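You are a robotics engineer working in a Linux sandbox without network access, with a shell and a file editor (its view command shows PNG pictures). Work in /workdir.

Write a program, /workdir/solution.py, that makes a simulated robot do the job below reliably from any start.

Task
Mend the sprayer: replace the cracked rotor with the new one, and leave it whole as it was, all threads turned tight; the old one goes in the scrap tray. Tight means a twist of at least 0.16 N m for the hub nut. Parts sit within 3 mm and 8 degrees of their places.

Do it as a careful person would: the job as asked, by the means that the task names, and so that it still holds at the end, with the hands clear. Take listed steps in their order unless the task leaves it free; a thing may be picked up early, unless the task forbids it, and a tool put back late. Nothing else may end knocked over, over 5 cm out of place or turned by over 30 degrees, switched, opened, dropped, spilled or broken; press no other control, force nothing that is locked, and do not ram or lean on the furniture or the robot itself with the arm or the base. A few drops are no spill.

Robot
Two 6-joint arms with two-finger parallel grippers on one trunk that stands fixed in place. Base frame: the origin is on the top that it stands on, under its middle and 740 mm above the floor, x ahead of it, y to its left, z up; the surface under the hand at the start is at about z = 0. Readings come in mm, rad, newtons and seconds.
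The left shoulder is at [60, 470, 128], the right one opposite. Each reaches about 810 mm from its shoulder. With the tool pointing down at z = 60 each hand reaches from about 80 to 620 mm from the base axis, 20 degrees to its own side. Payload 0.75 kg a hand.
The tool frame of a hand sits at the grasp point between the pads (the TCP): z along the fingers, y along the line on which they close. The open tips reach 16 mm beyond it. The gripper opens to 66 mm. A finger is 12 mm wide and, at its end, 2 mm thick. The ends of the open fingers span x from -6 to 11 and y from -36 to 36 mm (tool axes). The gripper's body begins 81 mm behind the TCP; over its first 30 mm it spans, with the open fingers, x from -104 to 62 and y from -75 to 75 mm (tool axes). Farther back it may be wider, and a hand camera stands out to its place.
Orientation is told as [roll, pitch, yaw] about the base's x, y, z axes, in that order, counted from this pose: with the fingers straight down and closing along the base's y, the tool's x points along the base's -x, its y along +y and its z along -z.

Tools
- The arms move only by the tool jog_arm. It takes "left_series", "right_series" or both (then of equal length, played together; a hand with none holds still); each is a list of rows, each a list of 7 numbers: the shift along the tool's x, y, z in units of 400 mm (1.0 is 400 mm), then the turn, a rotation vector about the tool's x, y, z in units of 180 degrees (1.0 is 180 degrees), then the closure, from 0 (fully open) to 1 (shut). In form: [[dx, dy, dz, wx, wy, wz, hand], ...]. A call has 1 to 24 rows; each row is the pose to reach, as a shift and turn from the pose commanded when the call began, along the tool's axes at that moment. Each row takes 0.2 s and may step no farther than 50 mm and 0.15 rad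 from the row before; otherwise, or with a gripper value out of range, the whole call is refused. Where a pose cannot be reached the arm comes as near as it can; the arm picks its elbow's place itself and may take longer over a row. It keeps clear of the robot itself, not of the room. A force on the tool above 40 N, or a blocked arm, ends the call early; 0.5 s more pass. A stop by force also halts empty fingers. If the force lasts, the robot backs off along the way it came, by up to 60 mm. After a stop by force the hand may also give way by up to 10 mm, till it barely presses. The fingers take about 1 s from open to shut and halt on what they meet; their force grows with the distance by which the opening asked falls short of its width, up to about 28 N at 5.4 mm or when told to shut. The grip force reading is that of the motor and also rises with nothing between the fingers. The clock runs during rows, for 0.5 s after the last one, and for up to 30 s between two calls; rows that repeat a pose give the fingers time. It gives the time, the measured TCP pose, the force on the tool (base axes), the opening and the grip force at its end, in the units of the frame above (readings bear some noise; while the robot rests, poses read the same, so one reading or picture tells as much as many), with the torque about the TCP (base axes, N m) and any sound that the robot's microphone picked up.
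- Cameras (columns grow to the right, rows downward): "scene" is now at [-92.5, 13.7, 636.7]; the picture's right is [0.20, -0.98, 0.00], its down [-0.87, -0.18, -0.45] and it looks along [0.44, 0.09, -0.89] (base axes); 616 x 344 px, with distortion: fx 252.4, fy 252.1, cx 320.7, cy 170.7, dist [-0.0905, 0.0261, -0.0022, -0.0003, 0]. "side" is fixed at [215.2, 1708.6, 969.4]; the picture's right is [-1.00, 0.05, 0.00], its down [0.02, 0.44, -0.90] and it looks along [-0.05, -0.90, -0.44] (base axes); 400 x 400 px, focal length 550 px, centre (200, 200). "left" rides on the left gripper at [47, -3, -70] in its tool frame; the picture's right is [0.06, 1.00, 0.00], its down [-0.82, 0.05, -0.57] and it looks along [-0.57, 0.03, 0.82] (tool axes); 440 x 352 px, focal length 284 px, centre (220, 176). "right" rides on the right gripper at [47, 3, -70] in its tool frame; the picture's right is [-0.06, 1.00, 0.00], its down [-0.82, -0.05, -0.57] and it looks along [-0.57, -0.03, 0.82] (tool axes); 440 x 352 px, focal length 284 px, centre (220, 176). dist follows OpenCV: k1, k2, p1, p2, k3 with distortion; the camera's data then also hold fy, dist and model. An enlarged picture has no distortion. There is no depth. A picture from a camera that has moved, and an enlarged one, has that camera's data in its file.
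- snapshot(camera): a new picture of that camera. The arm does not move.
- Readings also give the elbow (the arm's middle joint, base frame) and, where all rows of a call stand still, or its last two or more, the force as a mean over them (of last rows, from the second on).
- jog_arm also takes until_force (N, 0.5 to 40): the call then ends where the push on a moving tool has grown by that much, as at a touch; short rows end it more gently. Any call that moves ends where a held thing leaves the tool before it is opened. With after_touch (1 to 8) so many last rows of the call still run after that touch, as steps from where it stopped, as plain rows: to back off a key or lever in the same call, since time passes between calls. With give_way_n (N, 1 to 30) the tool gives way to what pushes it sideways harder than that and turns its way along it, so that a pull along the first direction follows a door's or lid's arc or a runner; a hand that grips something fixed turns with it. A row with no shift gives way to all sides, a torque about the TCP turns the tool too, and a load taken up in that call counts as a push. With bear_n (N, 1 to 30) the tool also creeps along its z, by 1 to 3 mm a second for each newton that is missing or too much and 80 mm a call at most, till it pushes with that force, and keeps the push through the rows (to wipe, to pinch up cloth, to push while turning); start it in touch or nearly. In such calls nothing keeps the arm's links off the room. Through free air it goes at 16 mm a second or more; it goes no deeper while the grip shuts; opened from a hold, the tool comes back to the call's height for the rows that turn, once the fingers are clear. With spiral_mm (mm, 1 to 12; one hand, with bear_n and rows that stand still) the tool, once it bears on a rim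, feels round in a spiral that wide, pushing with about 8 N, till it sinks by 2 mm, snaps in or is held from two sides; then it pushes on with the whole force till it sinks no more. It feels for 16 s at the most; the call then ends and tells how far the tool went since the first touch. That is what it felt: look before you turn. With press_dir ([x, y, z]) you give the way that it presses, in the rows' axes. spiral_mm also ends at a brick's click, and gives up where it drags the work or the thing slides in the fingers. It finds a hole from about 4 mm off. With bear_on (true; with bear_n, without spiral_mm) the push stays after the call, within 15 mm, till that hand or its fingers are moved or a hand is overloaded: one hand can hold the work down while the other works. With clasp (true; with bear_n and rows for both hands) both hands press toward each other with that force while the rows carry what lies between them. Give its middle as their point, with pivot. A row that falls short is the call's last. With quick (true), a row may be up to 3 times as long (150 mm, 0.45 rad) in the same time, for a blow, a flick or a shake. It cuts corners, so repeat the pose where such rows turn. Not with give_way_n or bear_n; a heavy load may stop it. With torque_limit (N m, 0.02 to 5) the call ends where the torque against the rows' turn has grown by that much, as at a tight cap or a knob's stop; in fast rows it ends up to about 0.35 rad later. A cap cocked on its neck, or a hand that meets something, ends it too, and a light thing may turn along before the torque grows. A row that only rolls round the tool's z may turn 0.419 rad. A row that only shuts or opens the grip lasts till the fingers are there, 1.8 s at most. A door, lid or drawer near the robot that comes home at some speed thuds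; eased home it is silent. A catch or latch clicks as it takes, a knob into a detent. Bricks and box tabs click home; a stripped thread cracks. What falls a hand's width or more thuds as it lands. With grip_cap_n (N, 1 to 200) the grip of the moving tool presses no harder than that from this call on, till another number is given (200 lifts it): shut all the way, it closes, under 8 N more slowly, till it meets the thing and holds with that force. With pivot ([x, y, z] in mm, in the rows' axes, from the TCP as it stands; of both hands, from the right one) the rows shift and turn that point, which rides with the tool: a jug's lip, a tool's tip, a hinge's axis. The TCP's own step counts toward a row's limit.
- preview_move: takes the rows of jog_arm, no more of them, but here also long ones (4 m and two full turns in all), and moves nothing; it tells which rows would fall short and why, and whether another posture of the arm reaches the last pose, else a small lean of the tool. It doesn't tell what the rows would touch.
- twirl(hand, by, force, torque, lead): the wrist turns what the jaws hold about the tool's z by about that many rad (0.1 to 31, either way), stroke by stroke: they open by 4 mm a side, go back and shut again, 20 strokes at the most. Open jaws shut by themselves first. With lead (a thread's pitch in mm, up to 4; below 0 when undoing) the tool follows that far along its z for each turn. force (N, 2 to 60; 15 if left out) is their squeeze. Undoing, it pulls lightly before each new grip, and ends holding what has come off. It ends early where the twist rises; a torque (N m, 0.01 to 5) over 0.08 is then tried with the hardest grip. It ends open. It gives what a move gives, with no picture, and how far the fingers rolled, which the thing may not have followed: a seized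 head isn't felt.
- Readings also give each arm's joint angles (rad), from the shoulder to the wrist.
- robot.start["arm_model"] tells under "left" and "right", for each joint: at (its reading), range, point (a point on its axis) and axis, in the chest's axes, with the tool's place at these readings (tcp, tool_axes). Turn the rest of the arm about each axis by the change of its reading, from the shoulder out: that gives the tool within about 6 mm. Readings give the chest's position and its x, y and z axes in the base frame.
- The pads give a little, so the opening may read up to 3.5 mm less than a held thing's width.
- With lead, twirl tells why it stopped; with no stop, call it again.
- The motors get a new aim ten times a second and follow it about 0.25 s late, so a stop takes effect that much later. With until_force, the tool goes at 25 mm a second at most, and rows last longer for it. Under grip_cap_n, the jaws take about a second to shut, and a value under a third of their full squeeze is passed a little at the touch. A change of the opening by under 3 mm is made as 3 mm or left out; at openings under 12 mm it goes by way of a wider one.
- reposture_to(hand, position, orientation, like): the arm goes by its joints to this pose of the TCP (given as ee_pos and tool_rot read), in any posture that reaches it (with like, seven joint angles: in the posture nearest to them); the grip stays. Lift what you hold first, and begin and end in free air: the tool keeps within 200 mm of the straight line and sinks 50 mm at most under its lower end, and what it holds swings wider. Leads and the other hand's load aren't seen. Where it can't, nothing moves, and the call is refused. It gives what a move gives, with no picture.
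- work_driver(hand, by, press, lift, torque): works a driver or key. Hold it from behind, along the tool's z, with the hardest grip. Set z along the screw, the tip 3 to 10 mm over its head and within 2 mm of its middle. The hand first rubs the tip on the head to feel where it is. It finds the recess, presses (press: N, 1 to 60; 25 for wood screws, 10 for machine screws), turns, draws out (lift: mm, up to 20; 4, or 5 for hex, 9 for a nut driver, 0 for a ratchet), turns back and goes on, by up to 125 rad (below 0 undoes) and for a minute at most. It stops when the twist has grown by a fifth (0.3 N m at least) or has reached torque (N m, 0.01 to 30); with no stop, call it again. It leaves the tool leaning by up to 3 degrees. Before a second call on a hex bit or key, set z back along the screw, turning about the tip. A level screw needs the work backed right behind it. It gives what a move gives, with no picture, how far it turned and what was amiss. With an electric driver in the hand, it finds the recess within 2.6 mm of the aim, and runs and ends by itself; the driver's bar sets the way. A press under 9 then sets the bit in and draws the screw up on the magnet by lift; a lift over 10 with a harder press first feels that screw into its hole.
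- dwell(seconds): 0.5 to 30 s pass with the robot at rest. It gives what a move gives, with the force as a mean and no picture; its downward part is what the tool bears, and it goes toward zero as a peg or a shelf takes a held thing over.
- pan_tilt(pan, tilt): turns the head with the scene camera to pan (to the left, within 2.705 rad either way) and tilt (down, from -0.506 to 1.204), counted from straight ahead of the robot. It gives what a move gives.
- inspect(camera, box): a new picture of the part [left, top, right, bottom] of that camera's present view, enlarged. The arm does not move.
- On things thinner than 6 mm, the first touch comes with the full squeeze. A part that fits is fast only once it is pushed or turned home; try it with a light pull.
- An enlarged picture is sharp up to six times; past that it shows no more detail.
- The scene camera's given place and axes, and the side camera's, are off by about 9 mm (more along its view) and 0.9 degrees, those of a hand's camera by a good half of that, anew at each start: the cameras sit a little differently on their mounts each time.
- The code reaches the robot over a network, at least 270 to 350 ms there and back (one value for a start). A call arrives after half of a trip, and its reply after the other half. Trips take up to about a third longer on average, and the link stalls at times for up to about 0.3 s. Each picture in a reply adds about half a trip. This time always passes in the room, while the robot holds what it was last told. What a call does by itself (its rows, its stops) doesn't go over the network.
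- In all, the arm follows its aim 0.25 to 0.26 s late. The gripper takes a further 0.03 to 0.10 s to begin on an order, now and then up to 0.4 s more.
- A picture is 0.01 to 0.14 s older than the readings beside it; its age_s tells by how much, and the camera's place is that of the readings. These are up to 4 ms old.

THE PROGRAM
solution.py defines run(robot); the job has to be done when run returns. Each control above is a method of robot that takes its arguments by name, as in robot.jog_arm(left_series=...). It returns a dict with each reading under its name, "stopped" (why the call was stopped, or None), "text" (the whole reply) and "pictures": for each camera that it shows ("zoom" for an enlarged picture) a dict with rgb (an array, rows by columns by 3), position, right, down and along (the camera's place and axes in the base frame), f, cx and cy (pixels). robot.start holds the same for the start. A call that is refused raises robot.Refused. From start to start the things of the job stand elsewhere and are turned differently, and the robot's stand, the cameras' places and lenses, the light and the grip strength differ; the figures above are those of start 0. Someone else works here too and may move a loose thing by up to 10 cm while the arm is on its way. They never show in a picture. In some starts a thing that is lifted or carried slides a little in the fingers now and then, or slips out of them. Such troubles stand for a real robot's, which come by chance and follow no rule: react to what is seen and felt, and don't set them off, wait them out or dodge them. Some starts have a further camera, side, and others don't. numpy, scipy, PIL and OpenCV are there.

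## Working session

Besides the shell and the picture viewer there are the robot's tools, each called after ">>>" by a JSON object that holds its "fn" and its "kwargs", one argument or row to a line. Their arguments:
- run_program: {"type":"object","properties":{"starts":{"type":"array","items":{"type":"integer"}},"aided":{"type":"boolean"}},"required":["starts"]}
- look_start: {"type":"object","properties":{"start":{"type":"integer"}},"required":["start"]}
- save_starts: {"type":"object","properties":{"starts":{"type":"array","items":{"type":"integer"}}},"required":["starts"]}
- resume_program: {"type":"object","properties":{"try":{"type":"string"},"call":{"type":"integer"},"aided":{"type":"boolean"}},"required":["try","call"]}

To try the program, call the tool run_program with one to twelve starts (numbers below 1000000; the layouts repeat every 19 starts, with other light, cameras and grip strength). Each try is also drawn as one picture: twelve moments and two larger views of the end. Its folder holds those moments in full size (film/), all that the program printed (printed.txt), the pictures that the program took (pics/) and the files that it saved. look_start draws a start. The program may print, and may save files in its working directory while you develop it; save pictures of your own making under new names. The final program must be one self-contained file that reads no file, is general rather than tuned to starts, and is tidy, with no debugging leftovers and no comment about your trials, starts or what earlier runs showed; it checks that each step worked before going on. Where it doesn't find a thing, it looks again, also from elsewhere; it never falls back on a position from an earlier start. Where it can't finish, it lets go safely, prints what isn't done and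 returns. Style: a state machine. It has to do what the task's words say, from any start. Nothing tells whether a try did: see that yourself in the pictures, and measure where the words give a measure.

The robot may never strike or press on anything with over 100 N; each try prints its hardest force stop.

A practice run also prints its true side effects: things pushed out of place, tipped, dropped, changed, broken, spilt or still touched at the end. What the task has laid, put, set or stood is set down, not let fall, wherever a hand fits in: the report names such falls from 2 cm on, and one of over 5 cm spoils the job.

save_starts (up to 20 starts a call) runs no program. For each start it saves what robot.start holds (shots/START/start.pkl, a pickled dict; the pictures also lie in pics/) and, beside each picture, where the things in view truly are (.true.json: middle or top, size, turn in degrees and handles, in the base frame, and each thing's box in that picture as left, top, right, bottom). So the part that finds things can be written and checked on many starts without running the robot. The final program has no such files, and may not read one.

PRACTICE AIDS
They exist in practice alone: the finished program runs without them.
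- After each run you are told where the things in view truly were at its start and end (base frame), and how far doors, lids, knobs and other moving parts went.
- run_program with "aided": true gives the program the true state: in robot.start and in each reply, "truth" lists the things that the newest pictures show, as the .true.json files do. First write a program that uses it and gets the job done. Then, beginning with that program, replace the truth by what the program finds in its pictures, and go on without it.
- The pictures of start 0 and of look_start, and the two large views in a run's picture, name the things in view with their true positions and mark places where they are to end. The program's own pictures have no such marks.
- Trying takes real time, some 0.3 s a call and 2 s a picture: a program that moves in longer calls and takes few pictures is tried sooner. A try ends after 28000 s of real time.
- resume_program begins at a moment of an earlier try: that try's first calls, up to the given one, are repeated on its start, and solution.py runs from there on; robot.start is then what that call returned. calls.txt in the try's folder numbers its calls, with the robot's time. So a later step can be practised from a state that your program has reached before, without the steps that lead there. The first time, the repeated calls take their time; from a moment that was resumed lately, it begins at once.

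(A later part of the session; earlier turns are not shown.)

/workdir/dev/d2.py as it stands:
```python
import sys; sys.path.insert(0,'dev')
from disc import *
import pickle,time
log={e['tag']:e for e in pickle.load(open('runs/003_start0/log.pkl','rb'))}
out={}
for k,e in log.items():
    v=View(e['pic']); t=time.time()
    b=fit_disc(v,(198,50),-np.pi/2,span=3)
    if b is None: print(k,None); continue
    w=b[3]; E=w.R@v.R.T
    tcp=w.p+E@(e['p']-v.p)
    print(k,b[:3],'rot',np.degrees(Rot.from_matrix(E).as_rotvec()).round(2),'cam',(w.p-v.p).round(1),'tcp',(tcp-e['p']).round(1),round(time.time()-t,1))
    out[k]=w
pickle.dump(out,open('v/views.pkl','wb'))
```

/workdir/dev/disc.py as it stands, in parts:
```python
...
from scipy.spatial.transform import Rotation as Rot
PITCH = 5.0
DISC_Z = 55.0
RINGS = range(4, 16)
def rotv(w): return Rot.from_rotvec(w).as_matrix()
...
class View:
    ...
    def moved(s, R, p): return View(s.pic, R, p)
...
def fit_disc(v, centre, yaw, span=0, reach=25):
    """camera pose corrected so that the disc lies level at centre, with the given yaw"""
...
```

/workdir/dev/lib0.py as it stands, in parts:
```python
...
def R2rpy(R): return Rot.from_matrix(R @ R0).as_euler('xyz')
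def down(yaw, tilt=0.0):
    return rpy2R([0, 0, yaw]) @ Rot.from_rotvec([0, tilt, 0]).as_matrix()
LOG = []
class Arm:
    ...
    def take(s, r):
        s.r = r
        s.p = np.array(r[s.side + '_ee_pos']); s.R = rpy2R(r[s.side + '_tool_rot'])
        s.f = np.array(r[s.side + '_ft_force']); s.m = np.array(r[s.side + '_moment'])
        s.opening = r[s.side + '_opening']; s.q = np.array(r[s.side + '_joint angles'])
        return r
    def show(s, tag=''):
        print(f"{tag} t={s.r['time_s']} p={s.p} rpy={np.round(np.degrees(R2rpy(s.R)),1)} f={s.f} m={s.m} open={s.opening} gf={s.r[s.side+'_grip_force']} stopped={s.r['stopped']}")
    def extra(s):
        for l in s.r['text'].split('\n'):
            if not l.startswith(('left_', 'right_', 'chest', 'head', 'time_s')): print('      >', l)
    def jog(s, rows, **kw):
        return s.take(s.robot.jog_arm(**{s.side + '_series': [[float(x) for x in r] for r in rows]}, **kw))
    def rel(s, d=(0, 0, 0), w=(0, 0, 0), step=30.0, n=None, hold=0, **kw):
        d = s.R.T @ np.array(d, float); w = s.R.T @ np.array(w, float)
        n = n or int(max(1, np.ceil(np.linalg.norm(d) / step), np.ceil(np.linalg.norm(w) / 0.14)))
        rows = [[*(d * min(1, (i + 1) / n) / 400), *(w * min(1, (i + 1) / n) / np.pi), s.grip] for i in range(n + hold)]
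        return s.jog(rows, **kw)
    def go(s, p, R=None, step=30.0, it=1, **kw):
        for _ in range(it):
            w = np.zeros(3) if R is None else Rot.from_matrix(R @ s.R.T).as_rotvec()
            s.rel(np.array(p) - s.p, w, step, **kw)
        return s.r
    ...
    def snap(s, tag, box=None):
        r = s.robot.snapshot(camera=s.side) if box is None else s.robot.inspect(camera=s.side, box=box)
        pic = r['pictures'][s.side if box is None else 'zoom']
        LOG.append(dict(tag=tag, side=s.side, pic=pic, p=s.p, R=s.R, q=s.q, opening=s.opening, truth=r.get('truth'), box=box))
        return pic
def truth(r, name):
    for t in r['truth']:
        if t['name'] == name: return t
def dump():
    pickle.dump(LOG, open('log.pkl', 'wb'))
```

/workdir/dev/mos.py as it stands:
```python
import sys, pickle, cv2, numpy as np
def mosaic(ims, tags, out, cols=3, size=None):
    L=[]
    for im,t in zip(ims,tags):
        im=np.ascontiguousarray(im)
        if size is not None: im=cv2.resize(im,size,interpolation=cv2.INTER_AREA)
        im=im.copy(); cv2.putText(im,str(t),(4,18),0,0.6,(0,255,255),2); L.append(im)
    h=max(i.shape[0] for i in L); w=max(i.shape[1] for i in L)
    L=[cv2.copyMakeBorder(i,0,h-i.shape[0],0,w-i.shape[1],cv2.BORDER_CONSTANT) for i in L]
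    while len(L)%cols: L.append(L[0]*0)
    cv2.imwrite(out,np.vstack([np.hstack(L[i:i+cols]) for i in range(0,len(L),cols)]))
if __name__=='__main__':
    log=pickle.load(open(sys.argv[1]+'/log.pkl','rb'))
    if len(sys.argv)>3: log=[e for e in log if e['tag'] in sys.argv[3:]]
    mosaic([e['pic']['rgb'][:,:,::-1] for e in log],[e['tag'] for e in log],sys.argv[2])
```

View /workdir/v/a.png

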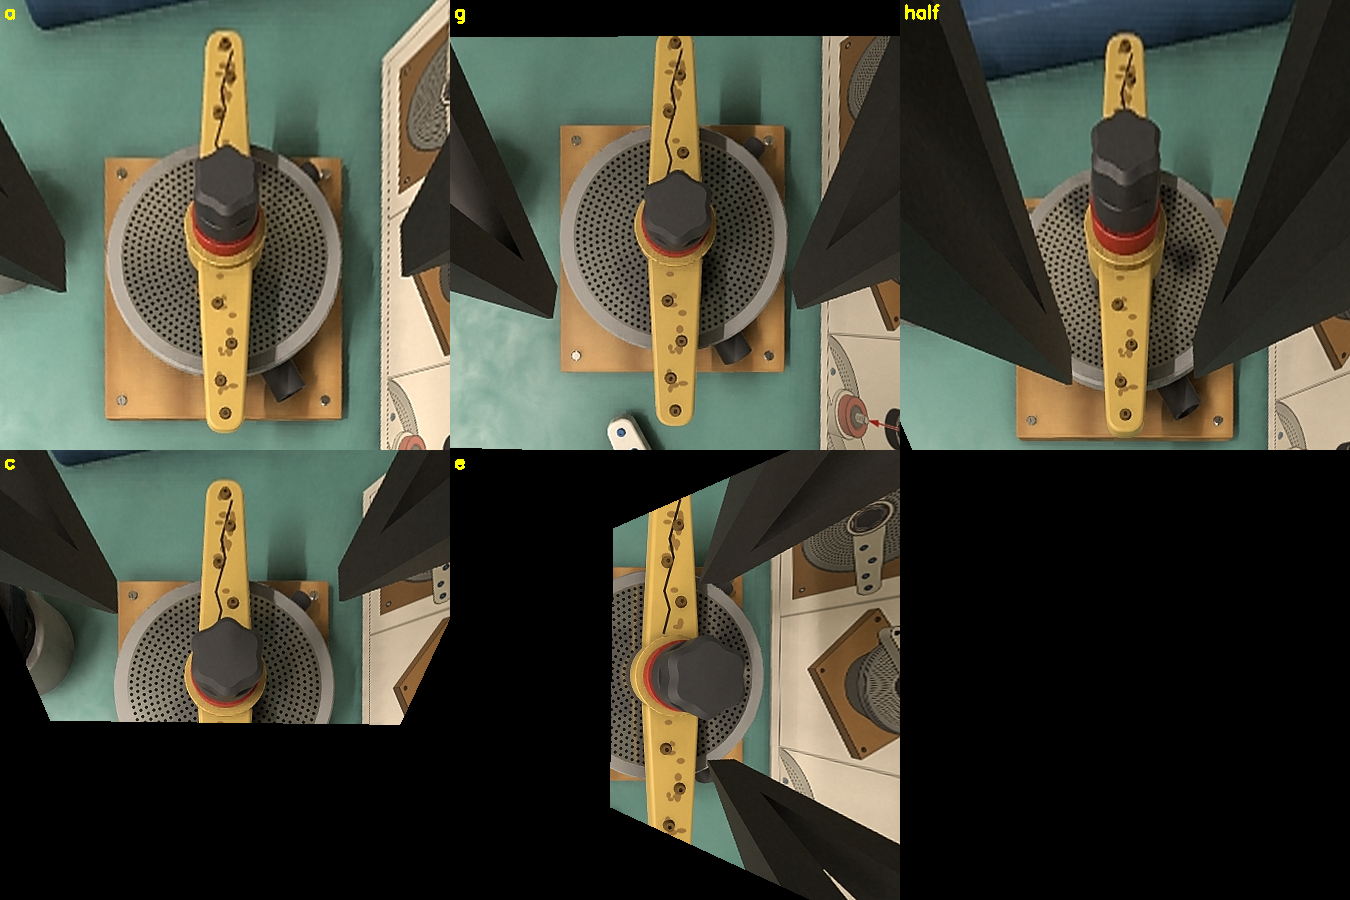

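```bash
cd /workdir; sed -i 's/^PITCH = 5.0/PITCH = 4.83/; s/^DISC_Z = 55.0/DISC_Z = 60.0/' dev/disc.py; python3 dev/d2.py
cat > dev/kin.py <<'EOF'
import numpy as np
from scipy.spatial.transform import Rotation as Rot
class Chain:
    def __init__(s, start, side):
        m = start['arm_model'][side]
        use = [i for i, (lo, hi) in enumerate(m['range']) if hi > lo]
        s.use = use
        C = Rot.from_matrix(np.array(start['chest axes']).T).as_matrix(); o = np.array(start['chest position'])
        s.at = np.array(m['at'])[use]; s.lo, s.hi = np.array(m['range'])[use].T
        s.point = np.array(m['point'])[use] @ C.T + o
        s.axis = np.array(m['axis'])[use] @ C.T
        s.axis /= np.linalg.norm(s.axis, axis=1)[:, None]
        s.tcp = C @ m['tcp'] + o; s.R = C @ Rot.from_matrix(np.array(m['tool_axes']).T).as_matrix()
    def fk(s, q):
        R, t, axes, pts = np.eye(3), np.zeros(3), [], []
        for a, p, E in zip(s.axis, s.point, Rot.from_rotvec(s.axis * (q - s.at)[:, None]).as_matrix()):
            axes.append(R @ a); pts.append(R @ p + t)
            t = t + R @ (p - E @ p); R = R @ E
        p = R @ s.tcp + t
        return p, R @ s.R, np.vstack([np.cross(axes, p - np.array(pts)).T, np.array(axes).T])
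    def ik(s, p, R, q):
        q = np.array(q, float)
        for _ in range(40):
            p1, R1, J = s.fk(q)
            e = np.r_[(p - p1) / 200, Rot.from_matrix(R @ R1.T).as_rotvec()]
            if np.abs(e).max() < 1e-5: return q
            J[:3] /= 200
            dq = np.linalg.solve(J.T @ J + 1e-5 * np.eye(6), J.T @ e)
            q = np.clip(q + dq * min(1, 0.4 / np.abs(dq).max()), s.lo, s.hi)
        return None
EOF
cat > dev/d5.py <<'EOF'
import sys; sys.path.insert(0,'dev')
from kin import *
import pickle
st=pickle.load(open('shots/0/start.pkl','rb'))
ch=Chain(st,'left')
for e in pickle.load(open('runs/003_start0/log.pkl','rb')):
    p,R,J=ch.fk(e['q'][ch.use]); pic=e['pic']
    print(e['tag'],(e['p']-p).round(2),np.degrees(Rot.from_matrix(e['R']@R.T).as_rotvec()).round(2),(R.T@(pic['position']-p)).round(2))
EOF
python3 dev/d5.py
cat > dev/e2.py <<'EOF'
def run(robot):
    L, Rr = Arm(robot, 'left'), Arm(robot, 'right')
    ch = Chain(robot.start, 'left')
    c = np.array(truth(robot.start, 'hub nut')['centre'])
    Rr.go([250, -330, 300], down(0.6))
    L.go([c[0], c[1] + 30, 260], down(-np.pi / 2))
    pc, Rc = np.array([c[0], c[1], 190.0]), down(-np.pi / 2)
    L.take(robot.reposture_to(hand='left', position=list(pc), orientation=list(R2rpy(Rc)))); L.show('rep'); L.extra()
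    q0 = ch.ik(pc, Rc, L.q[ch.use]); rec = []
    def cmd(q, n=1):
        nonlocal pc, Rc
        p, R, _ = ch.fk(q)
        row = np.r_[Rc.T @ (p - pc) / 400, Rot.from_matrix(Rc.T @ R).as_rotvec() / np.pi]
        L.jog([[*(row * (i + 1) / n), 0] for i in range(n)]); pc, Rc = p, R
        qa = ch.ik(L.p, L.R, q); J = ch.fk(qa)[2]; J[:3] /= 1000
        tau = J.T @ np.r_[L.f, L.m]
        print('cmd', np.round((q - q0) * 1000, 1), 'err', np.round((q - L.q[ch.use]) * 1000, 1), 'err2', np.round((q - qa) * 1000, 1), 'tau', tau.round(2))
        rec.append((q, L.q[ch.use], L.p, L.R, L.f, L.m))
    sg = np.array([1, -1, 1, 1, -1, 1]) / 1000
    for k in [0, 4, 8, 12, 16, 20, 24, 28, 24, 20, 16, 12, 8, 4, 0, -4, -8, 0, 0, 20, 0, -20, 0]:
        cmd(q0 + sg * k)
        if k in (28, -8): L.snap('k%d' % k)
    L.take(robot.dwell(seconds=5)); L.show('dwell'); cmd(q0)
    dump(); pickle.dump(rec, open('rec.pkl', 'wb'))
EOF
cat dev/lib0.py dev/kin.py dev/e2.py > solution.py
```

```text
a (np.int64(440), 442, np.float64(0.15146110474323365)) rot [-0.46 -0.63 -2.45] cam [-0.8 -1.8 -3.4] tcp [-2.  -2.5 -3. ] 0.4
b (np.int64(431), 436, np.float64(0.12910057166827393)) rot [-0.54 -0.6  -2.55] cam [-0.7 -2.6 -4.4] tcp [-2.  -3.4 -3.9] 0.4
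bz (np.int64(427), 432, np.float64(0.12576236865704707)) rot [-0.55 -0.6  -2.54] cam [-0.8 -2.6 -4.3] tcp [-2.1 -3.4 -3.8] 0.4
c (np.int64(305), 308, np.float64(0.12105102764312105)) rot [-0.5  -0.55 -2.54] cam [-1.2 -3.8 -4.8] tcp [-2.6 -4.5 -4.4] 0.4
d (np.int64(274), 277, np.float64(0.12211942258492732)) rot [-0.46 -0.57 -2.58] cam [-1.  -4.1 -5.1] tcp [-2.4 -4.8 -4.7] 0.4
e (np.int64(201), 207, np.float64(0.13191974904944614)) rot [-0.81 -0.23 -2.61] cam [-2.7 -2.1 -4.9] tcp [-2.3 -5.3 -4.7] 0.4
f (np.int64(50), 51, np.float64(0.14414864905278438)) rot [ 0.17  0.14 -2.65] cam [-0.2 -2.  -2.7] tcp [-0.2 -5.4 -2.9] 0.4
g (np.int64(443), 446, np.float64(0.11929586534878135)) rot [-0.57  0.64 -2.32] cam [-1.6  0.7 -4.8] tcp [-2.9 -0.2 -4.8] 0.4
half (np.int64(345), 351, np.float64(0.15272038362739934)) rot [-0.42 -0.67 -2.57] cam [-0.4 -1.5 -3.9] tcp [-1.7 -2.2 -3.5] 0.4
shut None
n1 (np.int64(295), 308, np.float64(0.24165090462715405)) rot [-0.24 -0.95 -2.62] cam [ 0.3 -0.3 -3.9] tcp [-0.5  0.3 -4. ] 0.7
n2 None
a [ 0.28 -0.37 -0.65] [ 0.09 -0.09 -0.1 ] [ 45.83  -2.2  -69.5 ]
b [ 0.   -0.02  0.28] [-0.11  0.09 -0.02] [ 46.34  -2.99 -69.87]
bz [ 0.   -0.02  0.28] [-0.11  0.09 -0.02] [ 46.34  -2.89 -69.87]
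c [ 0.84 -0.18  0.03] [-0.03 -0.07  0.04] [ 46.45  -1.92 -69.98]
d [ 0.67  0.18 -0.17] [-0.01 -0.13  0.07] [ 46.55  -2.62 -69.4 ]
e [0.61 0.   0.36] [-0.05 -0.02  0.06] [ 46.95  -3.11 -70.65]
f [-0.09 -0.03 -0.09] [-0.04  0.02 -0.13] [ 47.21  -3.04 -70.08]
g [ 0.48 -0.09  0.21] [-0.07  0.03  0.06] [ 46.85  -2.51 -70.47]
half [-0.06 -0.21 -0.12] [ 0.04  0.04 -0.12] [ 46.65  -2.92 -69.77]
shut [ 0.28 -0.37  0.07] [-0.01  0.01 -0.12] [ 46.45  -2.71 -70.02]
n1 [ 0.18 -0.19 -0.02] [-0.09 -0.   -0.02] [ 47.23  -2.56 -69.36]
n2 [ 0.54 -0.31  0.4 ] [-0.07 -0.11 -0.05] [ 46.61  -2.09 -69.73]
```

>>> {"fn": "run_program", "kwargs": {
  "starts": [0,8],
  "aided": true
}}

```text
start 0: the program ran to its end; ended at 38 s after 30 calls; force stops 0; side effects: none; picture: runs/004_start0/film.png
truly, at the start (base frame, mm): new rotor middle [204.0, 319.0, 11.0], turned 64.0 degrees; thrust ring middle [198.0, 50.0, 103.0], turned -90.0 degrees; hub nut middle [198.0, 50.0, 123.0], turned -90.0 degrees; cracked rotor middle [198.0, 50.0, 86.0], turned -90.0 degrees; wash scrap tray top [185.0, -268.0, 4.0], turned -11.0 degrees; leaflet middle [430.0, 59.0, 133.0], turned -90.0 degrees; scrap tray middle [185.0, -268.0, 18.0], turned -11.0 degrees
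truly, at the end (base frame, mm): new rotor middle [204.0, 319.0, 11.0], turned 64.0 degrees; thrust ring middle [198.0, 50.0, 103.0], turned -90.0 degrees; hub nut middle [198.0, 50.0, 123.0], turned -90.0 degrees; cracked rotor middle [198.0, 50.0, 86.0], turned -90.0 degrees; wash scrap tray top [185.0, -268.0, 4.0], turned -11.0 degrees; leaflet middle [430.0, 59.0, 133.0], turned -90.0 degrees; scrap tray middle [185.0, -268.0, 18.0], turned -11.0 degrees; long chime bar middle [-92.0, -90.0, 3.0], turned -95.0 degrees; short chime bar middle [-152.0, 130.0, 3.0], turned -79.0 degrees
 [-0.36 -0.06 -0.95 -0.18 -0.77 -0.02]
cmd [ 20. -20.  20.  20. -20.  20.] err [ -0.9 -21.5  -7.8  -1.2   6.6  -0.8] err2 [ -1.4 -21.7  -9.6  -1.3   9.    0.1] tau [ 0.31  0.04 -0.68  0.08 -0.57  0.05]
cmd [ 16. -16.  16.  16. -16.  16.] err [ -2.9 -17.5 -11.8  -1.2   3.6  -2.8] err2 [ -3.1 -16.9 -13.2  -0.7   3.7  -2. ] tau [-0.05  0.39  0.73  0.05  0.27  0.06]
cmd [ 12. -12.  12.  12. -12.  12.] err [  1.1 -13.5 -15.8  -5.2   5.6   0.2] err2 [  1.6 -13.3 -15.9  -4.6   6.7   0.6] tau [-0.04  0.41  0.58  0.01  0.17 -0.  ]
cmd [ 8. -8.  8.  8. -8.  8.] err [ -2.9  -9.5 -12.8  -4.2   1.6  -3.8] err2 [ -1.7 -10.1 -12.4  -4.6   1.1  -3. ] tau [-0.19  0.42  1.42  0.    0.83  0.02]
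cmd [ 4. -4.  4.  4. -4.  4.] err [ -2.9  -6.5 -11.8  -3.2  -0.4  -5.8] err2 [-3.5 -8.1 -9.4 -3.2 -0.3 -5.1] tau [ 0.2   0.49  1.69  0.1   1.01 -0.  ]
cmd [0. 0. 0. 0. 0. 0.] err [ -1.9  -8.5 -10.8  -2.2  -3.4  -4.8] err2 [ -1.7  -8.1 -10.9  -2.7  -1.9  -3.5] tau [ 0.04  0.53  1.81  0.06  1.06 -0.01]
cmd [-4.  4. -4. -4.  4. -4.] err [  1.1  -4.5 -12.8  -6.2   0.6  -1.8] err2 [  1.3  -4.7 -13.6  -6.5   1.5  -0.5] tau [ 0.28  0.28  1.3   0.16  0.79 -0.03]
cmd [-8.  8. -8. -8.  8. -8.] err [ -0.9 -10.5  -6.8  -5.2  -3.4  -1.8] err2 [ -0.4 -10.2  -7.6  -3.8  -2.3  -2.4] tau [0.3  0.61 1.64 0.18 0.88 0.01]
cmd [0. 0. 0. 0. 0. 0.] err [  5.1 -18.5   0.2   2.8  -6.4   2.2] err2 [  5.4 -19.    0.3   2.8  -5.6   3.4] tau [-0.   -0.37 -1.1  -0.07 -0.56 -0.02]
cmd [0. 0. 0. 0. 0. 0.] err [  2.1 -18.5  -5.8   2.8  -1.4   0.2] err2 [  2.2 -18.7  -5.8   2.8   0.2   2.2] tau [ 0.22 -0.55 -1.55  0.03 -0.84 -0.01]
cmd [ 20. -20.  20.  20. -20.  20.] err [  2.1 -26.5  -4.8   3.8  -3.4   5.2] err2 [  3.5 -28.2  -3.8   3.5  -5.7   6.5] tau [ 0.03 -0.41 -2.11 -0.04 -1.38 -0.01]
cmd [0. 0. 0. 0. 0. 0.] err [  0.1  -6.5 -24.8  -3.2   7.6  -2.8] err2 [ -0.3  -6.4 -23.8  -3.9   6.8  -2. ] tau [ 0.13  0.75  1.27  0.08  0.52 -0.02]
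cmd [-20.  20. -20. -20.  20. -20.] err [ -0.9  -3.5 -16.8  -8.2   1.6  -3.8] err2 [ -1.   -4.2 -17.6  -6.8   4.   -3.2] tau [0.1  0.4  1.58 0.13 0.96 0.03]
cmd [0. 0. 0. 0. 0. 0.] err [  0.1 -23.5  -3.8   1.8  -1.4   2.2] err2 [  1.2 -24.7  -2.9   0.3  -1.8   2.3] tau [-0.22 -0.04 -1.54 -0.13 -1.13  0.  ]
dwell t=37.3 p=[198.4  50.3 178.3] rpy=[ -0.5   1.6 -90.1] f=[ 1.  -4.6 -0.2] m=[ 0.08  0.   -0.02] open=66.1 gf=0.1 stopped=None
cmd [0. 0. 0. 0. 0. 0.] err [  0.1 -22.5  -6.8   1.8   0.6   2.2] err2 [  0.8 -22.2  -6.7   0.3  -0.5   1.9] tau [-0.27 -0.4  -1.24 -0.16 -0.75 -0.04]

start 8: the program ran to its end; ended at 39 s after 30 calls; force stops 0; side effects: none; picture: runs/004_start8/film.png
truly, at the start (base frame, mm): new rotor middle [253.0, 338.0, 11.0], turned -107.0 degrees; thrust ring middle [398.0, 50.0, 103.0], turned -90.0 degrees; hub nut middle [398.0, 50.0, 123.0], turned -90.0 degrees; cracked rotor middle [398.0, 50.0, 86.0], turned -90.0 degrees; wash scrap tray top [511.0, -235.0, 4.0], turned 1.0 degrees; long chime bar middle [108.0, -90.0, 3.0], turned -95.0 degrees; short chime bar middle [48.0, 130.0, 3.0], turned -79.0 degrees; scrap tray middle [511.0, -235.0, 18.0], turned 1.0 degrees; leaflet middle [658.0, 121.0, 133.0], turned -88.0 degrees
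truly, at the end (base frame, mm): new rotor middle [253.0, 338.0, 11.0], turned -107.0 degrees; thrust ring middle [398.0, 50.0, 103.0], turned -90.0 degrees; hub nut middle [398.0, 50.0, 123.0], turned -90.0 degrees; cracked rotor middle [398.0, 50.0, 86.0], turned -90.0 degrees; wash scrap tray top [511.0, -235.0, 4.0], turned 1.0 degrees; leaflet middle [658.0, 121.0, 133.0], turned -88.0 degrees; scrap tray middle [511.0, -235.0, 18.0], turned 1.0 degrees; long chime bar middle [108.0, -90.0, 3.0], turned -95.0 degrees; short chime bar middle [48.0, 130.0, 3.0], turned -79.0 degrees
22.4   2.7   9.7   1.6] tau [-0.06 -0.34 -1.53 -0.02 -1.74  0.03]
cmd [ 20. -20.  20.  20. -20.  20.] err [ -1.5 -26.4  13.9  -1.6 -13.2  -0.1] err2 [ -2.8 -24.3   8.8  -0.1 -10.6  -0.2] tau [0.31 0.95 1.24 0.11 0.95 0.02]
cmd [ 16. -16.  16.  16. -16.  16.] err [  0.5 -22.4  -6.1  -1.6  -0.2   2.9] err2 [ -0.1 -18.3 -13.8  -1.2   3.1   2.4] tau [0.01 0.92 0.86 0.05 0.48 0.02]
cmd [ 12. -12.  12.  12. -12.  12.] err [ -0.5 -18.4 -17.1  -4.6   8.8  -1.1] err2 [ -1.  -15.  -23.8  -3.2  11.5  -1.9] tau [ 0.33 -0.91 -1.33  0.15 -1.08 -0.02]
cmd [ 8. -8.  8.  8. -8.  8.] err [ -4.5 -14.4 -19.1  -1.6   7.8  -2.1] err2 [ -4.4  -6.7 -33.7  -1.4  16.4  -3.7] tau [-0.15  1.03  1.23 -0.04  0.86 -0.02]
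cmd [ 4. -4.  4.  4. -4.  4.] err [ -1.5 -14.4  -2.1  -5.6  -2.2   0.9] err2 [ -1.   -9.3 -10.1  -5.1   0.8  -0.5] tau [ 0.05  1.32  1.92  0.08  1.62 -0.03]
cmd [0. 0. 0. 0. 0. 0.] err [ -3.5 -13.4  -1.1  -0.6  -2.2  -3.1] err2 [-3.3 -9.6 -9.8 -1.1  3.2 -1.5] tau [0.32 0.03 0.45 0.16 0.57 0.03]
cmd [-4.  4. -4. -4.  4. -4.] err [-0.5 -9.4 -5.1 -4.6  1.8 -5.1] err2 [  0.2  -4.5 -16.3  -5.1   8.5  -6. ] tau [-0.16 -0.53 -0.29 -0.02  0.02 -0.02]
cmd [-8.  8. -8. -8.  8. -8.] err [ -1.5 -16.4   6.9  -5.6  -9.2  -5.1] err2 [ -1.9 -12.3  -2.   -4.3  -4.4  -5.8] tau [0.63 1.04 1.78 0.24 1.67 0.01]
cmd [0. 0. 0. 0. 0. 0.] err [  5.5 -27.4  14.9   1.4 -14.2   2.9] err2 [  4.8 -24.7   7.2   1.3 -11.2   1.2] tau [-0.33 -0.66 -0.87 -0.11 -0.68 -0.01]
cmd [0. 0. 0. 0. 0. 0.] err [  5.5 -27.4  10.9   1.4 -14.2   2.9] err2 [  4.4 -21.1  -1.2   1.9  -7.    1. ] tau [-0.04 -1.07 -1.19 -0.06 -0.81  0.  ]
cmd [ 20. -20.  20.  20. -20.  20.] err [  0.5 -45.4   9.9   2.4 -11.2   4.9] err2 [  0.  -42.2   4.2   1.2  -7.6   4. ] tau [ 0.21 -0.13 -1.68 -0.01 -2.16  0.  ]
cmd [0. 0. 0. 0. 0. 0.] err [ -1.5 -20.4   3.9  -3.6  -5.2  -4.1] err2 [ -2.5 -19.1  -1.7  -5.1  -3.5  -5.9] tau [ 0.1   0.22  0.35  0.07  0.31 -0.  ]
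cmd [-20.  20. -20. -20.  20. -20.] err [-4.5 -9.4 -9.1 -1.6  2.8 -0.1] err2 [ -3.9  -6.4 -13.9  -0.4   3.8  -0.1] tau [-0.09 -1.07 -0.91 -0.01 -0.43 -0.  ]
cmd [0. 0. 0. 0. 0. 0.] err [  1.5 -29.4  -1.1   6.4  -2.2   0.9] err2 [  0.6 -29.2  -0.3   5.8  -4.6   0.2] tau [-0.24 -0.74 -1.22 -0.16 -1.1   0.  ]
dwell t=37.5 p=[399.   50.2 174.7] rpy=[ -0.9   1.6 -89.9] f=[ 2.6 -4.6  2.1] m=[0.11 0.06 0.  ] open=65.9 gf=0.2 stopped=None
cmd [0. 0. 0. 0. 0. 0.] err [ -0.5 -25.4  -5.1   4.4  -2.2   0.9] err2 [ -0.2 -24.2  -8.3   5.2   0.6  -0.7] tau [-0.23 -0.05 -0.77 -0.08 -0.99 -0.  ]
```

```bash
cd /workdir; head -3 runs/004_start0/printed.txt | cut -c1-250; python3 - <<'EOF'
import pickle, numpy as np
np.set_printoptions(linewidth=200,suppress=True)
for s in (0,8):
    rec=pickle.load(open(f'runs/004_start{s}/rec.pkl','rb'))
    q0=rec[0][0]
    for q,qa,p,R,f,m in rec: print(int(round((q-q0)[0]*1000)), np.round((qa-q0)*1000).astype(int), p, f)
    print()
EOF
```

```text
rep t=6.9 p=[198.7  51.1 188.1] rpy=[  0.    0.4 -90.1] f=[ 0.7 -0.8  1.8] m=[ 0.05 -0.06  0.02] open=66.1 gf=0.1 stopped=None
cmd [0. 0. 0. 0. 0. 0.] err [ 0.1 -2.5 -5.8  1.8  0.6  2.2] err2 [ 0.5 -3.6 -3.6  2.8 -1.2  2.6] tau [ 0.09 -0.74 -0.61 -0.02 -0.   -0.01]
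cmd [ 4. -4.  4.  4. -4.  4.] err [ 0.1 -6.5 -1.8  5.8 -3.4  1.2] err2 [ 1.1 -7.  -0.9  6.8 -4.6  3.2] tau [ 0.29 -0.54 -0.34  0.1   0.08 -0.01]
0 [ 0  3  6 -2 -1 -2] [198.5  51.  187.3] [ 0.  -0.6  2. ]
4 [ 4  3  6 -2 -1  3] [197.   50.7 187.2] [-0.6 -0.2  1.4]
8 [ 7  3  6  5 -3  7] [193.7  49.2 186.7] [ 0.1 -1.1  1.2]
12 [11  3  7  5 -4 10] [192.6  48.7 186.7] [ 0.3 -0.9  1.1]
16 [ 12   3   9  12 -13  12] [190.5  46.8 186. ] [ 1.2 -3.4  0.8]
20 [ 19   3  13  12 -13  19] [187.3  46.1 185.2] [ 1.4 -3.4  1.6]
24 [ 21   3  16  21 -17  19] [185.4  45.9 184. ] [ 1.8 -3.2  1.5]
28 [ 26   3  21  21 -20  24] [182.7  45.7 182.4] [ 2.7 -5.3  1.8]
24 [ 26   2  28  21 -27  24] [183.   45.9 180.8] [ 1.8 -3.1  0.4]
20 [ 21   2  28  21 -27  21] [184.8  46.3 180.4] [ 0.  -2.9  0.2]
16 [ 19   2  28  17 -20  19] [186.1  48.6 180.9] [-0.6  1.9 -1.4]
12 [ 11   2  28  17 -18  12] [189.8  49.6 181.1] [-0.3  1.3 -1.3]
8 [ 11   2  21  12 -10  12] [190.8  50.2 183. ] [-1.   4.5 -1.7]
4 [ 7  3 16  7 -4 10] [192.9  50.3 184.2] [-2.1  5.1 -2. ]
0 [ 2  9 11  2  3  5] [196.1  51.7 183.2] [-1.9  5.6 -2.2]
-4 [-5  9  9  2  3 -2] [199.1  52.5 183.3] [-2.   4.2 -1.5]
-8 [-7 19 -1 -3 11 -6] [201.7  52.2 182.1] [-2.3  4.6 -2.3]
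0 [-5 19  0 -3  6 -2] [200.8  50.9 181.7] [ 1.2 -3.4  1.6]
0 [-2 19  6 -3  1  0] [199.4  50.6 180. ] [ 1.1 -4.8  2.1]
20 [ 18   7  25  16 -17  15] [187.4  48.5 179.3] [ 2.1 -7.1  2. ]
0 [ 0  7 25  3 -8  3] [196.1  52.9 180.1] [-1.2  2.9 -2.3]
-20 [-19  24  -3 -12  18 -16] [208.   54.8 180.1] [-2.1  5.  -1.8]
0 [ 0 24  4 -2  1 -2] [198.7  49.8 178.2] [ 2.4 -5.7  1. ]
0 [ 0 23  7 -2 -1 -2] [198.3  50.4 178.2] [ 1.9 -3.5  1.4]

0 [ 0 18  8 -1 -2 -1] [397.9  49.8 177.7] [ 3.1 -4.2  2.1]
4 [ 0 18  8 -1  0 -1] [397.9  49.8 177.7] [-1.7  2.7 -2.1]
8 [ 5 17 10  4 -9  6] [396.1  46.9 177.1] [ 4.4 -4.9  2.2]
12 [10 17 12  4 -9 11] [393.3  44.9 176.6] [ 1.8 -1.5 -0.5]
16 [ 12  17  15  15 -14  15] [391.6  43.1 175.8] [ 4.9 -7.6  1.6]
20 [ 17  17  17  15 -12  20] [388.7  41.2 175.9] [-0.8  1.  -1.9]
24 [ 21   8  36  22 -28  24] [386.8  39.4 175.4] [ 5.9 -8.5  2.2]
28 [ 26   6  36  22 -28  24] [384.6  37.7 175.3] [ 1.3 -1.5 -0.6]
24 [ 26   6  40  22 -31  22] [384.5  37.7 174.9] [ 5.7 -7.5  1.7]
20 [21  6  6 22 -7 20] [385.8  39.4 184.5] [-3.8  4.  -2.6]
16 [ 15   6  22  18 -16  13] [388.9  42.2 180.2] [-1.6  2.  -2. ]
12 [ 12   6  29  17 -21  13] [390.6  43.3 178.1] [ 3.3 -5.2  2.5]
8 [ 12   6  27  10 -16  10] [391.3  44.8 178.7] [-2.8  4.1 -2.6]
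4 [ 5 10  6 10 -2  3] [394.3  47.5 183.1] [-5.5  6.9 -3.6]
0 [ 3 13  1  1  2  3] [396.5  48.7 182. ] [-2.5  2.1 -0.5]
-4 [-4 13  1  1  2  1] [399.6  51.3 181.9] [ 0.5 -0.1  1.2]
-8 [ -7  24 -15  -2  17  -3] [400.7  53.  180.8] [-6.6  6.2 -3. ]
0 [ -6  27 -15  -1  14  -3] [400.2  51.8 178.8] [ 3.  -2.7  1.8]
0 [ -6  27 -11  -1  14  -3] [399.9  52.  178.3] [ 3.1 -3.7  2.7]
20 [19 25 10 18 -9 15] [387.8  39.7 173.5] [ 6.6 -9.3  1.4]
0 [ 1 20 -4  4  5  4] [396.3  48.4 179.2] [-1.2  1.2 -0.6]
-20 [-16  29 -11 -18  17 -20] [406.9  58.7 177.6] [ 2.  -2.1  2.5]
0 [-2 29  1 -6  2 -1] [399.5  50.4 174.2] [ 4.2 -4.5  2.1]
0 [ 0 25  5 -4  2 -1] [399.   50.2 174.6] [ 3.7 -3.9  0.7]
```

```bash
cd /workdir; cat > dev/lib1.py <<'EOF'
class Eye:
    def __init__(s, arm, c):
        s.arm, s.c, s.E, s.t = arm, np.array(c[:2], float), np.eye(3), np.zeros(3)
    def look(s, tag, span=1):
        a = s.arm
        v = View(a.snap(tag))
        b = fit_disc(v.moved(s.E @ v.R, a.p + s.t + s.E @ (v.p - a.p)), s.c, -np.pi / 2, span)
        if b is None or b[0] < 40: print(tag, 'no fit', b and b[:3]); return False
        w = b[3]; s.E = w.R @ v.R.T; s.t = w.p + s.E @ (a.p - v.p) - a.p
        LOG[-1]['fit'] = (w.R, w.p)
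        print(tag, 'fit', b[0], b[1], 'rot', np.degrees(Rot.from_matrix(s.E).as_rotvec()).round(1), 't', s.t.round(1), 'true', (a.p + s.t - [*s.c, 0]).round(1), np.degrees(R2rpy(s.E @ a.R)).round(1))
        return True
    def go(s, p, R, it=1, **kw):
        s.arm.go(np.array(p) - s.t, s.E.T @ R, **kw)
        for _ in range(it - 1):
            d = np.array(p) - s.t - s.arm.p
            if np.hypot(d[0], d[1]) < 0.7 and abs(d[2]) < 2: break
            s.arm.rel(0.7 * d, 0.7 * Rot.from_matrix(s.E.T @ R @ s.arm.R.T).as_rotvec())
EOF
cat > dev/e3.py <<'EOF'
def run(robot):
    L, Rr = Arm(robot, 'left'), Arm(robot, 'right')
    c = np.array(truth(robot.start, 'hub nut')['centre']); e = Eye(L, c); D = down(-np.pi / 2)
    at = lambda z, dy=0, dx=0: np.array([c[0] + dx, c[1] + dy, z])
    Rr.go([250, -330, 300], down(0.6))
    L.go(at(260, 80), D); e.look('a', 3)
    L.snap('fl', [75, 100, 149, 159 + 20]); L.snap('fr', [290, 110, 364, 189])
    e.go(at(175), D); e.look('b')
    e.go(at(140), D, 4); e.look('c'); L.show('pre')
    L.snap('cz', [140, 60, 300, 220])
    L.take(robot.twirl(hand='left', by=-25, lead=-1.5, force=15)); L.show('twirl'); L.extra()
    e.look('d'); print(truth(L.r, 'hub nut'))
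    L.snap('dz', [140, 60, 300, 220])
    dump()
EOF
cat dev/lib0.py dev/disc.py dev/lib1.py dev/e3.py > solution.py
```

```text
(no output)
```

>>> {"fn": "run_program", "kwargs": {
  "starts": [0],
  "aided": true
}}

```text
start 0: the program ran to its end; ended at 96 s after 16 calls; force stops 0; side effects: none; picture: runs/005_start0/film.png
truly, at the start (base frame, mm): new rotor middle [204.0, 319.0, 11.0], turned 64.0 degrees; thrust ring middle [198.0, 50.0, 103.0], turned -90.0 degrees; hub nut middle [198.0, 50.0, 123.0], turned -90.0 degrees; cracked rotor middle [198.0, 50.0, 86.0], turned -90.0 degrees; wash scrap tray top [185.0, -268.0, 4.0], turned -11.0 degrees; leaflet middle [430.0, 59.0, 133.0], turned -90.0 degrees; scrap tray middle [185.0, -268.0, 18.0], turned -11.0 degrees
truly, at the end (base frame, mm): new rotor middle [204.0, 319.0, 11.0], turned 64.0 degrees; thrust ring middle [198.0, 50.0, 103.0], turned -90.0 degrees; hub nut middle [198.0, 50.0, 126.0], turned -98.0 degrees; cracked rotor middle [198.0, 50.0, 86.0], turned -90.0 degrees; wash scrap tray top [185.0, -268.0, 4.0], turned -11.0 degrees; leaflet middle [430.0, 59.0, 133.0], turned -90.0 degrees; scrap tray middle [185.0, -268.0, 18.0], turned -11.0 degrees; long chime bar middle [-92.0, -90.0, 3.0], turned -95.0 degrees; short chime bar middle [-152.0, 130.0, 3.0], turned -79.0 degrees
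a fit 441 443 rot [-0.5 -0.6 -2.5] t [-2.2 -3.1 -3.5] true [ -3.8  78.7 253.6] [  0.9   0.2 -92. ]
b fit 328 334 rot [-0.5 -0.6 -2.6] t [-2.5 -4.4 -4.8] true [  1.9   1.7 176.4] [  0.2  -0.1 -90.8]
c fit 274 275 rot [-0.6 -0.5 -2.6] t [-2.8 -4.7 -5. ] true [ -0.8  -1.9 137.7] [  0.1   0.2 -90. ]
pre t=14.3 p=[200.   52.8 142.7] rpy=[ -0.4   0.8 -87.4] f=[ 1.4 -2.8  0.6] m=[-0.07 -0.07  0.01] open=66.1 gf=0.1 stopped=None
twirl t=94.5 p=[200.1  56.2 145.1] rpy=[ 1.4 -1.5 85.2] f=[-1.4  2.4 -0.6] m=[-0.09 -0.08  0.01] open=65.8 gf=0.0 stopped=None
      > fingers rolled: -12.409
      > strokes: 6
d fit 277 280 rot [-1.2 -0.5 -2.6] t [-1.3 -5.1 -5.2] true [  0.8   1.1 139.9] [ 0.8 -0.4 82.6]
{'name': 'hub nut', 'centre': [198.0, 50.0, 126.0], 'size': [39.0, 39.0, 28.0], 'yaw': -98.0, 'tilt': 0, 'foot_top_z': [112.0, 140.0]}
```

```bash
cd /workdir; python3 dev/mos.py runs/005_start0 v/a.png fl fr c cz d dz; cat runs/005_start0/calls.txt | tail -5
```

```text
12 14.7 s snapshot
13 15.2 s inspect
14 94.5 s twirl
15 94.8 s snapshot
16 95.4 s inspect
```

View /workdir/v/a.png

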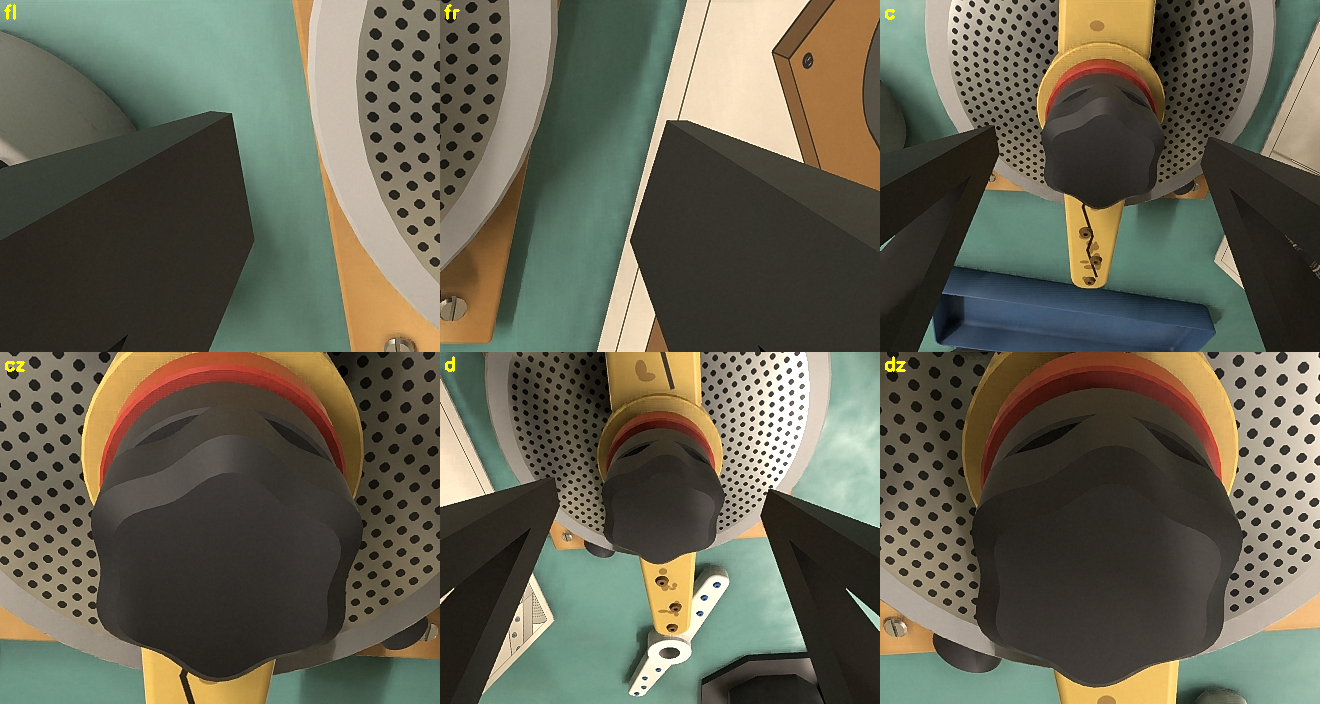

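```bash
cd /workdir; cat > dev/e4.py <<'EOF'
def run(robot):
    L, Rr = Arm(robot, 'left'), Arm(robot, 'right')
    c = np.array([198, 50, 0]); e = Eye(L, c); D = down(-np.pi / 2)
    e.E = rotv(np.radians([-1.2, -0.5, -2.6])); e.t = np.array([-1.3, -5.1, -5.2])
    for i in range(4):
        L.take(robot.twirl(hand='left', by=-25, lead=-1.5, force=15)); L.show('twirl'); L.extra(); print(L.q)
        e.look('d%d' % i); print(LOG[-1]['truth'] and truth(LOG[-1], 'hub nut'))
        if L.opening < 50: break
    dump()
EOF
cat dev/lib0.py dev/disc.py dev/lib1.py dev/e4.py > solution.py
```

```text
(no output)
```

>>> {"fn": "resume_program", "kwargs": {
  "try": "runs/005_start0",
  "call": 14,
  "aided": true
}}

```text
start 0: the program ran to its end; ended at 300 s after 8 calls; force stops 0; side effects: wash nut on the floor; picture: runs/006_start0/film.png
truly, at the start (base frame, mm): new rotor middle [204.0, 319.0, 11.0], turned 64.0 degrees; thrust ring middle [198.0, 50.0, 103.0], turned -90.0 degrees; hub nut middle [198.0, 50.0, 123.0], turned -90.0 degrees; cracked rotor middle [198.0, 50.0, 86.0], turned -90.0 degrees; wash scrap tray top [185.0, -268.0, 4.0], turned -11.0 degrees; leaflet middle [430.0, 59.0, 133.0], turned -90.0 degrees; scrap tray middle [185.0, -268.0, 18.0], turned -11.0 degrees
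truly, at the end (base frame, mm): new rotor middle [204.0, 319.0, 11.0], turned 64.0 degrees; thrust ring middle [198.0, 50.0, 103.0], turned -90.0 degrees; hub nut middle [-477.0, 674.0, -726.0], turned -63.0 degrees; cracked rotor middle [198.0, 50.0, 86.0], turned -90.0 degrees; wash scrap tray top [185.0, -268.0, 4.0], turned -11.0 degrees; leaflet middle [430.0, 59.0, 133.0], turned -90.0 degrees; scrap tray middle [185.0, -268.0, 18.0], turned -11.0 degrees; long chime bar middle [-92.0, -90.0, 3.0], turned -95.0 degrees; short chime bar middle [-152.0, 130.0, 3.0], turned -79.0 degrees
twirl t=157.2 p=[200.9  57.6 151.1] rpy=[ 2.6 -1.2 74.1] f=[-0.3  2.  -0.8] m=[-0.11 -0.08  0.03] open=65.8 gf=0.1 stopped=None
      > fingers rolled: -9.25
      > strokes: 4
[1.23  0.309 0.    1.414 0.024 1.463 2.519]
d0 fit 272 273 rot [-1.2 -0.4 -2.6] t [-1.6 -5.1 -5.3] true [  1.3   2.5 145.8] [ 1.8 -0.2 71.5]
{'name': 'hub nut', 'centre': [198.0, 50.0, 128.0], 'size': [39.0, 39.0, 28.0], 'yaw': 72.0, 'tilt': 0, 'foot_top_z': [114.0, 142.0]}
twirl t=229.5 p=[200.2  54.7 153.6] rpy=[ 2.6 -2.2 84.9] f=[-0.1  0.3  0.2] m=[-0.08 -0.07 -0.01] open=57.7 gf=0.0 stopped=None
      > fingers rolled: -9.617
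      > strokes: 6
[1.234 0.323 0.    1.382 0.026 1.489 2.712]
d1 fit 272 273 rot [-1.2 -0.4 -2.6] t [-1.5 -4.9 -5.3] true [  0.7  -0.2 148.3] [ 2.  -1.  82.4]
{'name': 'hub nut', 'centre': [198.0, 50.0, 130.0], 'size': [39.0, 39.0, 28.0], 'yaw': -103.0, 'tilt': 0, 'foot_top_z': [116.0, 144.0]}
twirl t=294.5 p=[199.7  54.1 159.6] rpy=[ 2.9 -2.3 82.9] f=[ 0.2 -2.1  1.3] m=[ 0.1  -0.04 -0.06] open=57.4 gf=0.1 stopped=None
      > fingers rolled: -12.566
      > strokes: 5
[1.234 0.325 0.    1.363 0.028 1.511 2.679]
d2 fit 327 329 rot [-1.2 -0.4 -2.6] t [-1.5 -4.9 -5.2] true [  0.2  -0.8 154.4] [ 2.3 -1.2 80.4]
{'name': 'hub nut', 'centre': [-247.0, 340.0, 20.0], 'size': [39.0, 39.0, 28.0], 'yaw': -22.0, 'tilt': 90, 'foot_top_z': [-8.0, 47.0]}
twirl t=299.5 p=[199.6  54.3 159.3] rpy=[ 2.9 -2.3 82.9] f=[ 0.1 -0.6  0.4] m=[-0.02 -0.03  0.02] open=0.0 gf=0.2 stopped=the jaws are shut, and hold nothing
      > heard: thud
      > fingers rolled: 0.0
      > strokes: 0
      > stopped: the jaws are shut, and hold nothing
[1.234 0.325 0.    1.363 0.028 1.511 2.679]
d3 fit 307 309 rot [-1.2 -0.4 -2.6] t [-1.6 -4.9 -5.3] true [  0.   -0.6 154. ] [ 2.3 -1.2 80.4]
{'name': 'hub nut', 'centre': [-477.0, 674.0, -726.0], 'size': [39.0, 39.0, 28.0], 'yaw': -63.0, 'tilt': 180, 'foot_top_z': [-740.0, -712.0]}
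```

```bash
cd /workdir; python3 dev/mos.py runs/006_start0 v/a.png d0 d1 d2; ls runs/006_start0/film; python3 -c "
import cv2; a=cv2.imread('runs/006_start0/film.png'); print(a.shape)"
```

```text
00_0s.png
01_6s.png
02_6s.png
03_11s.png
04_95s.png
05_95s.png
06_157s.png
07_157s.png
08_229s.png
09_295s.png
10_295s.png
11_300s.png
(1000, 1280, 3)
```

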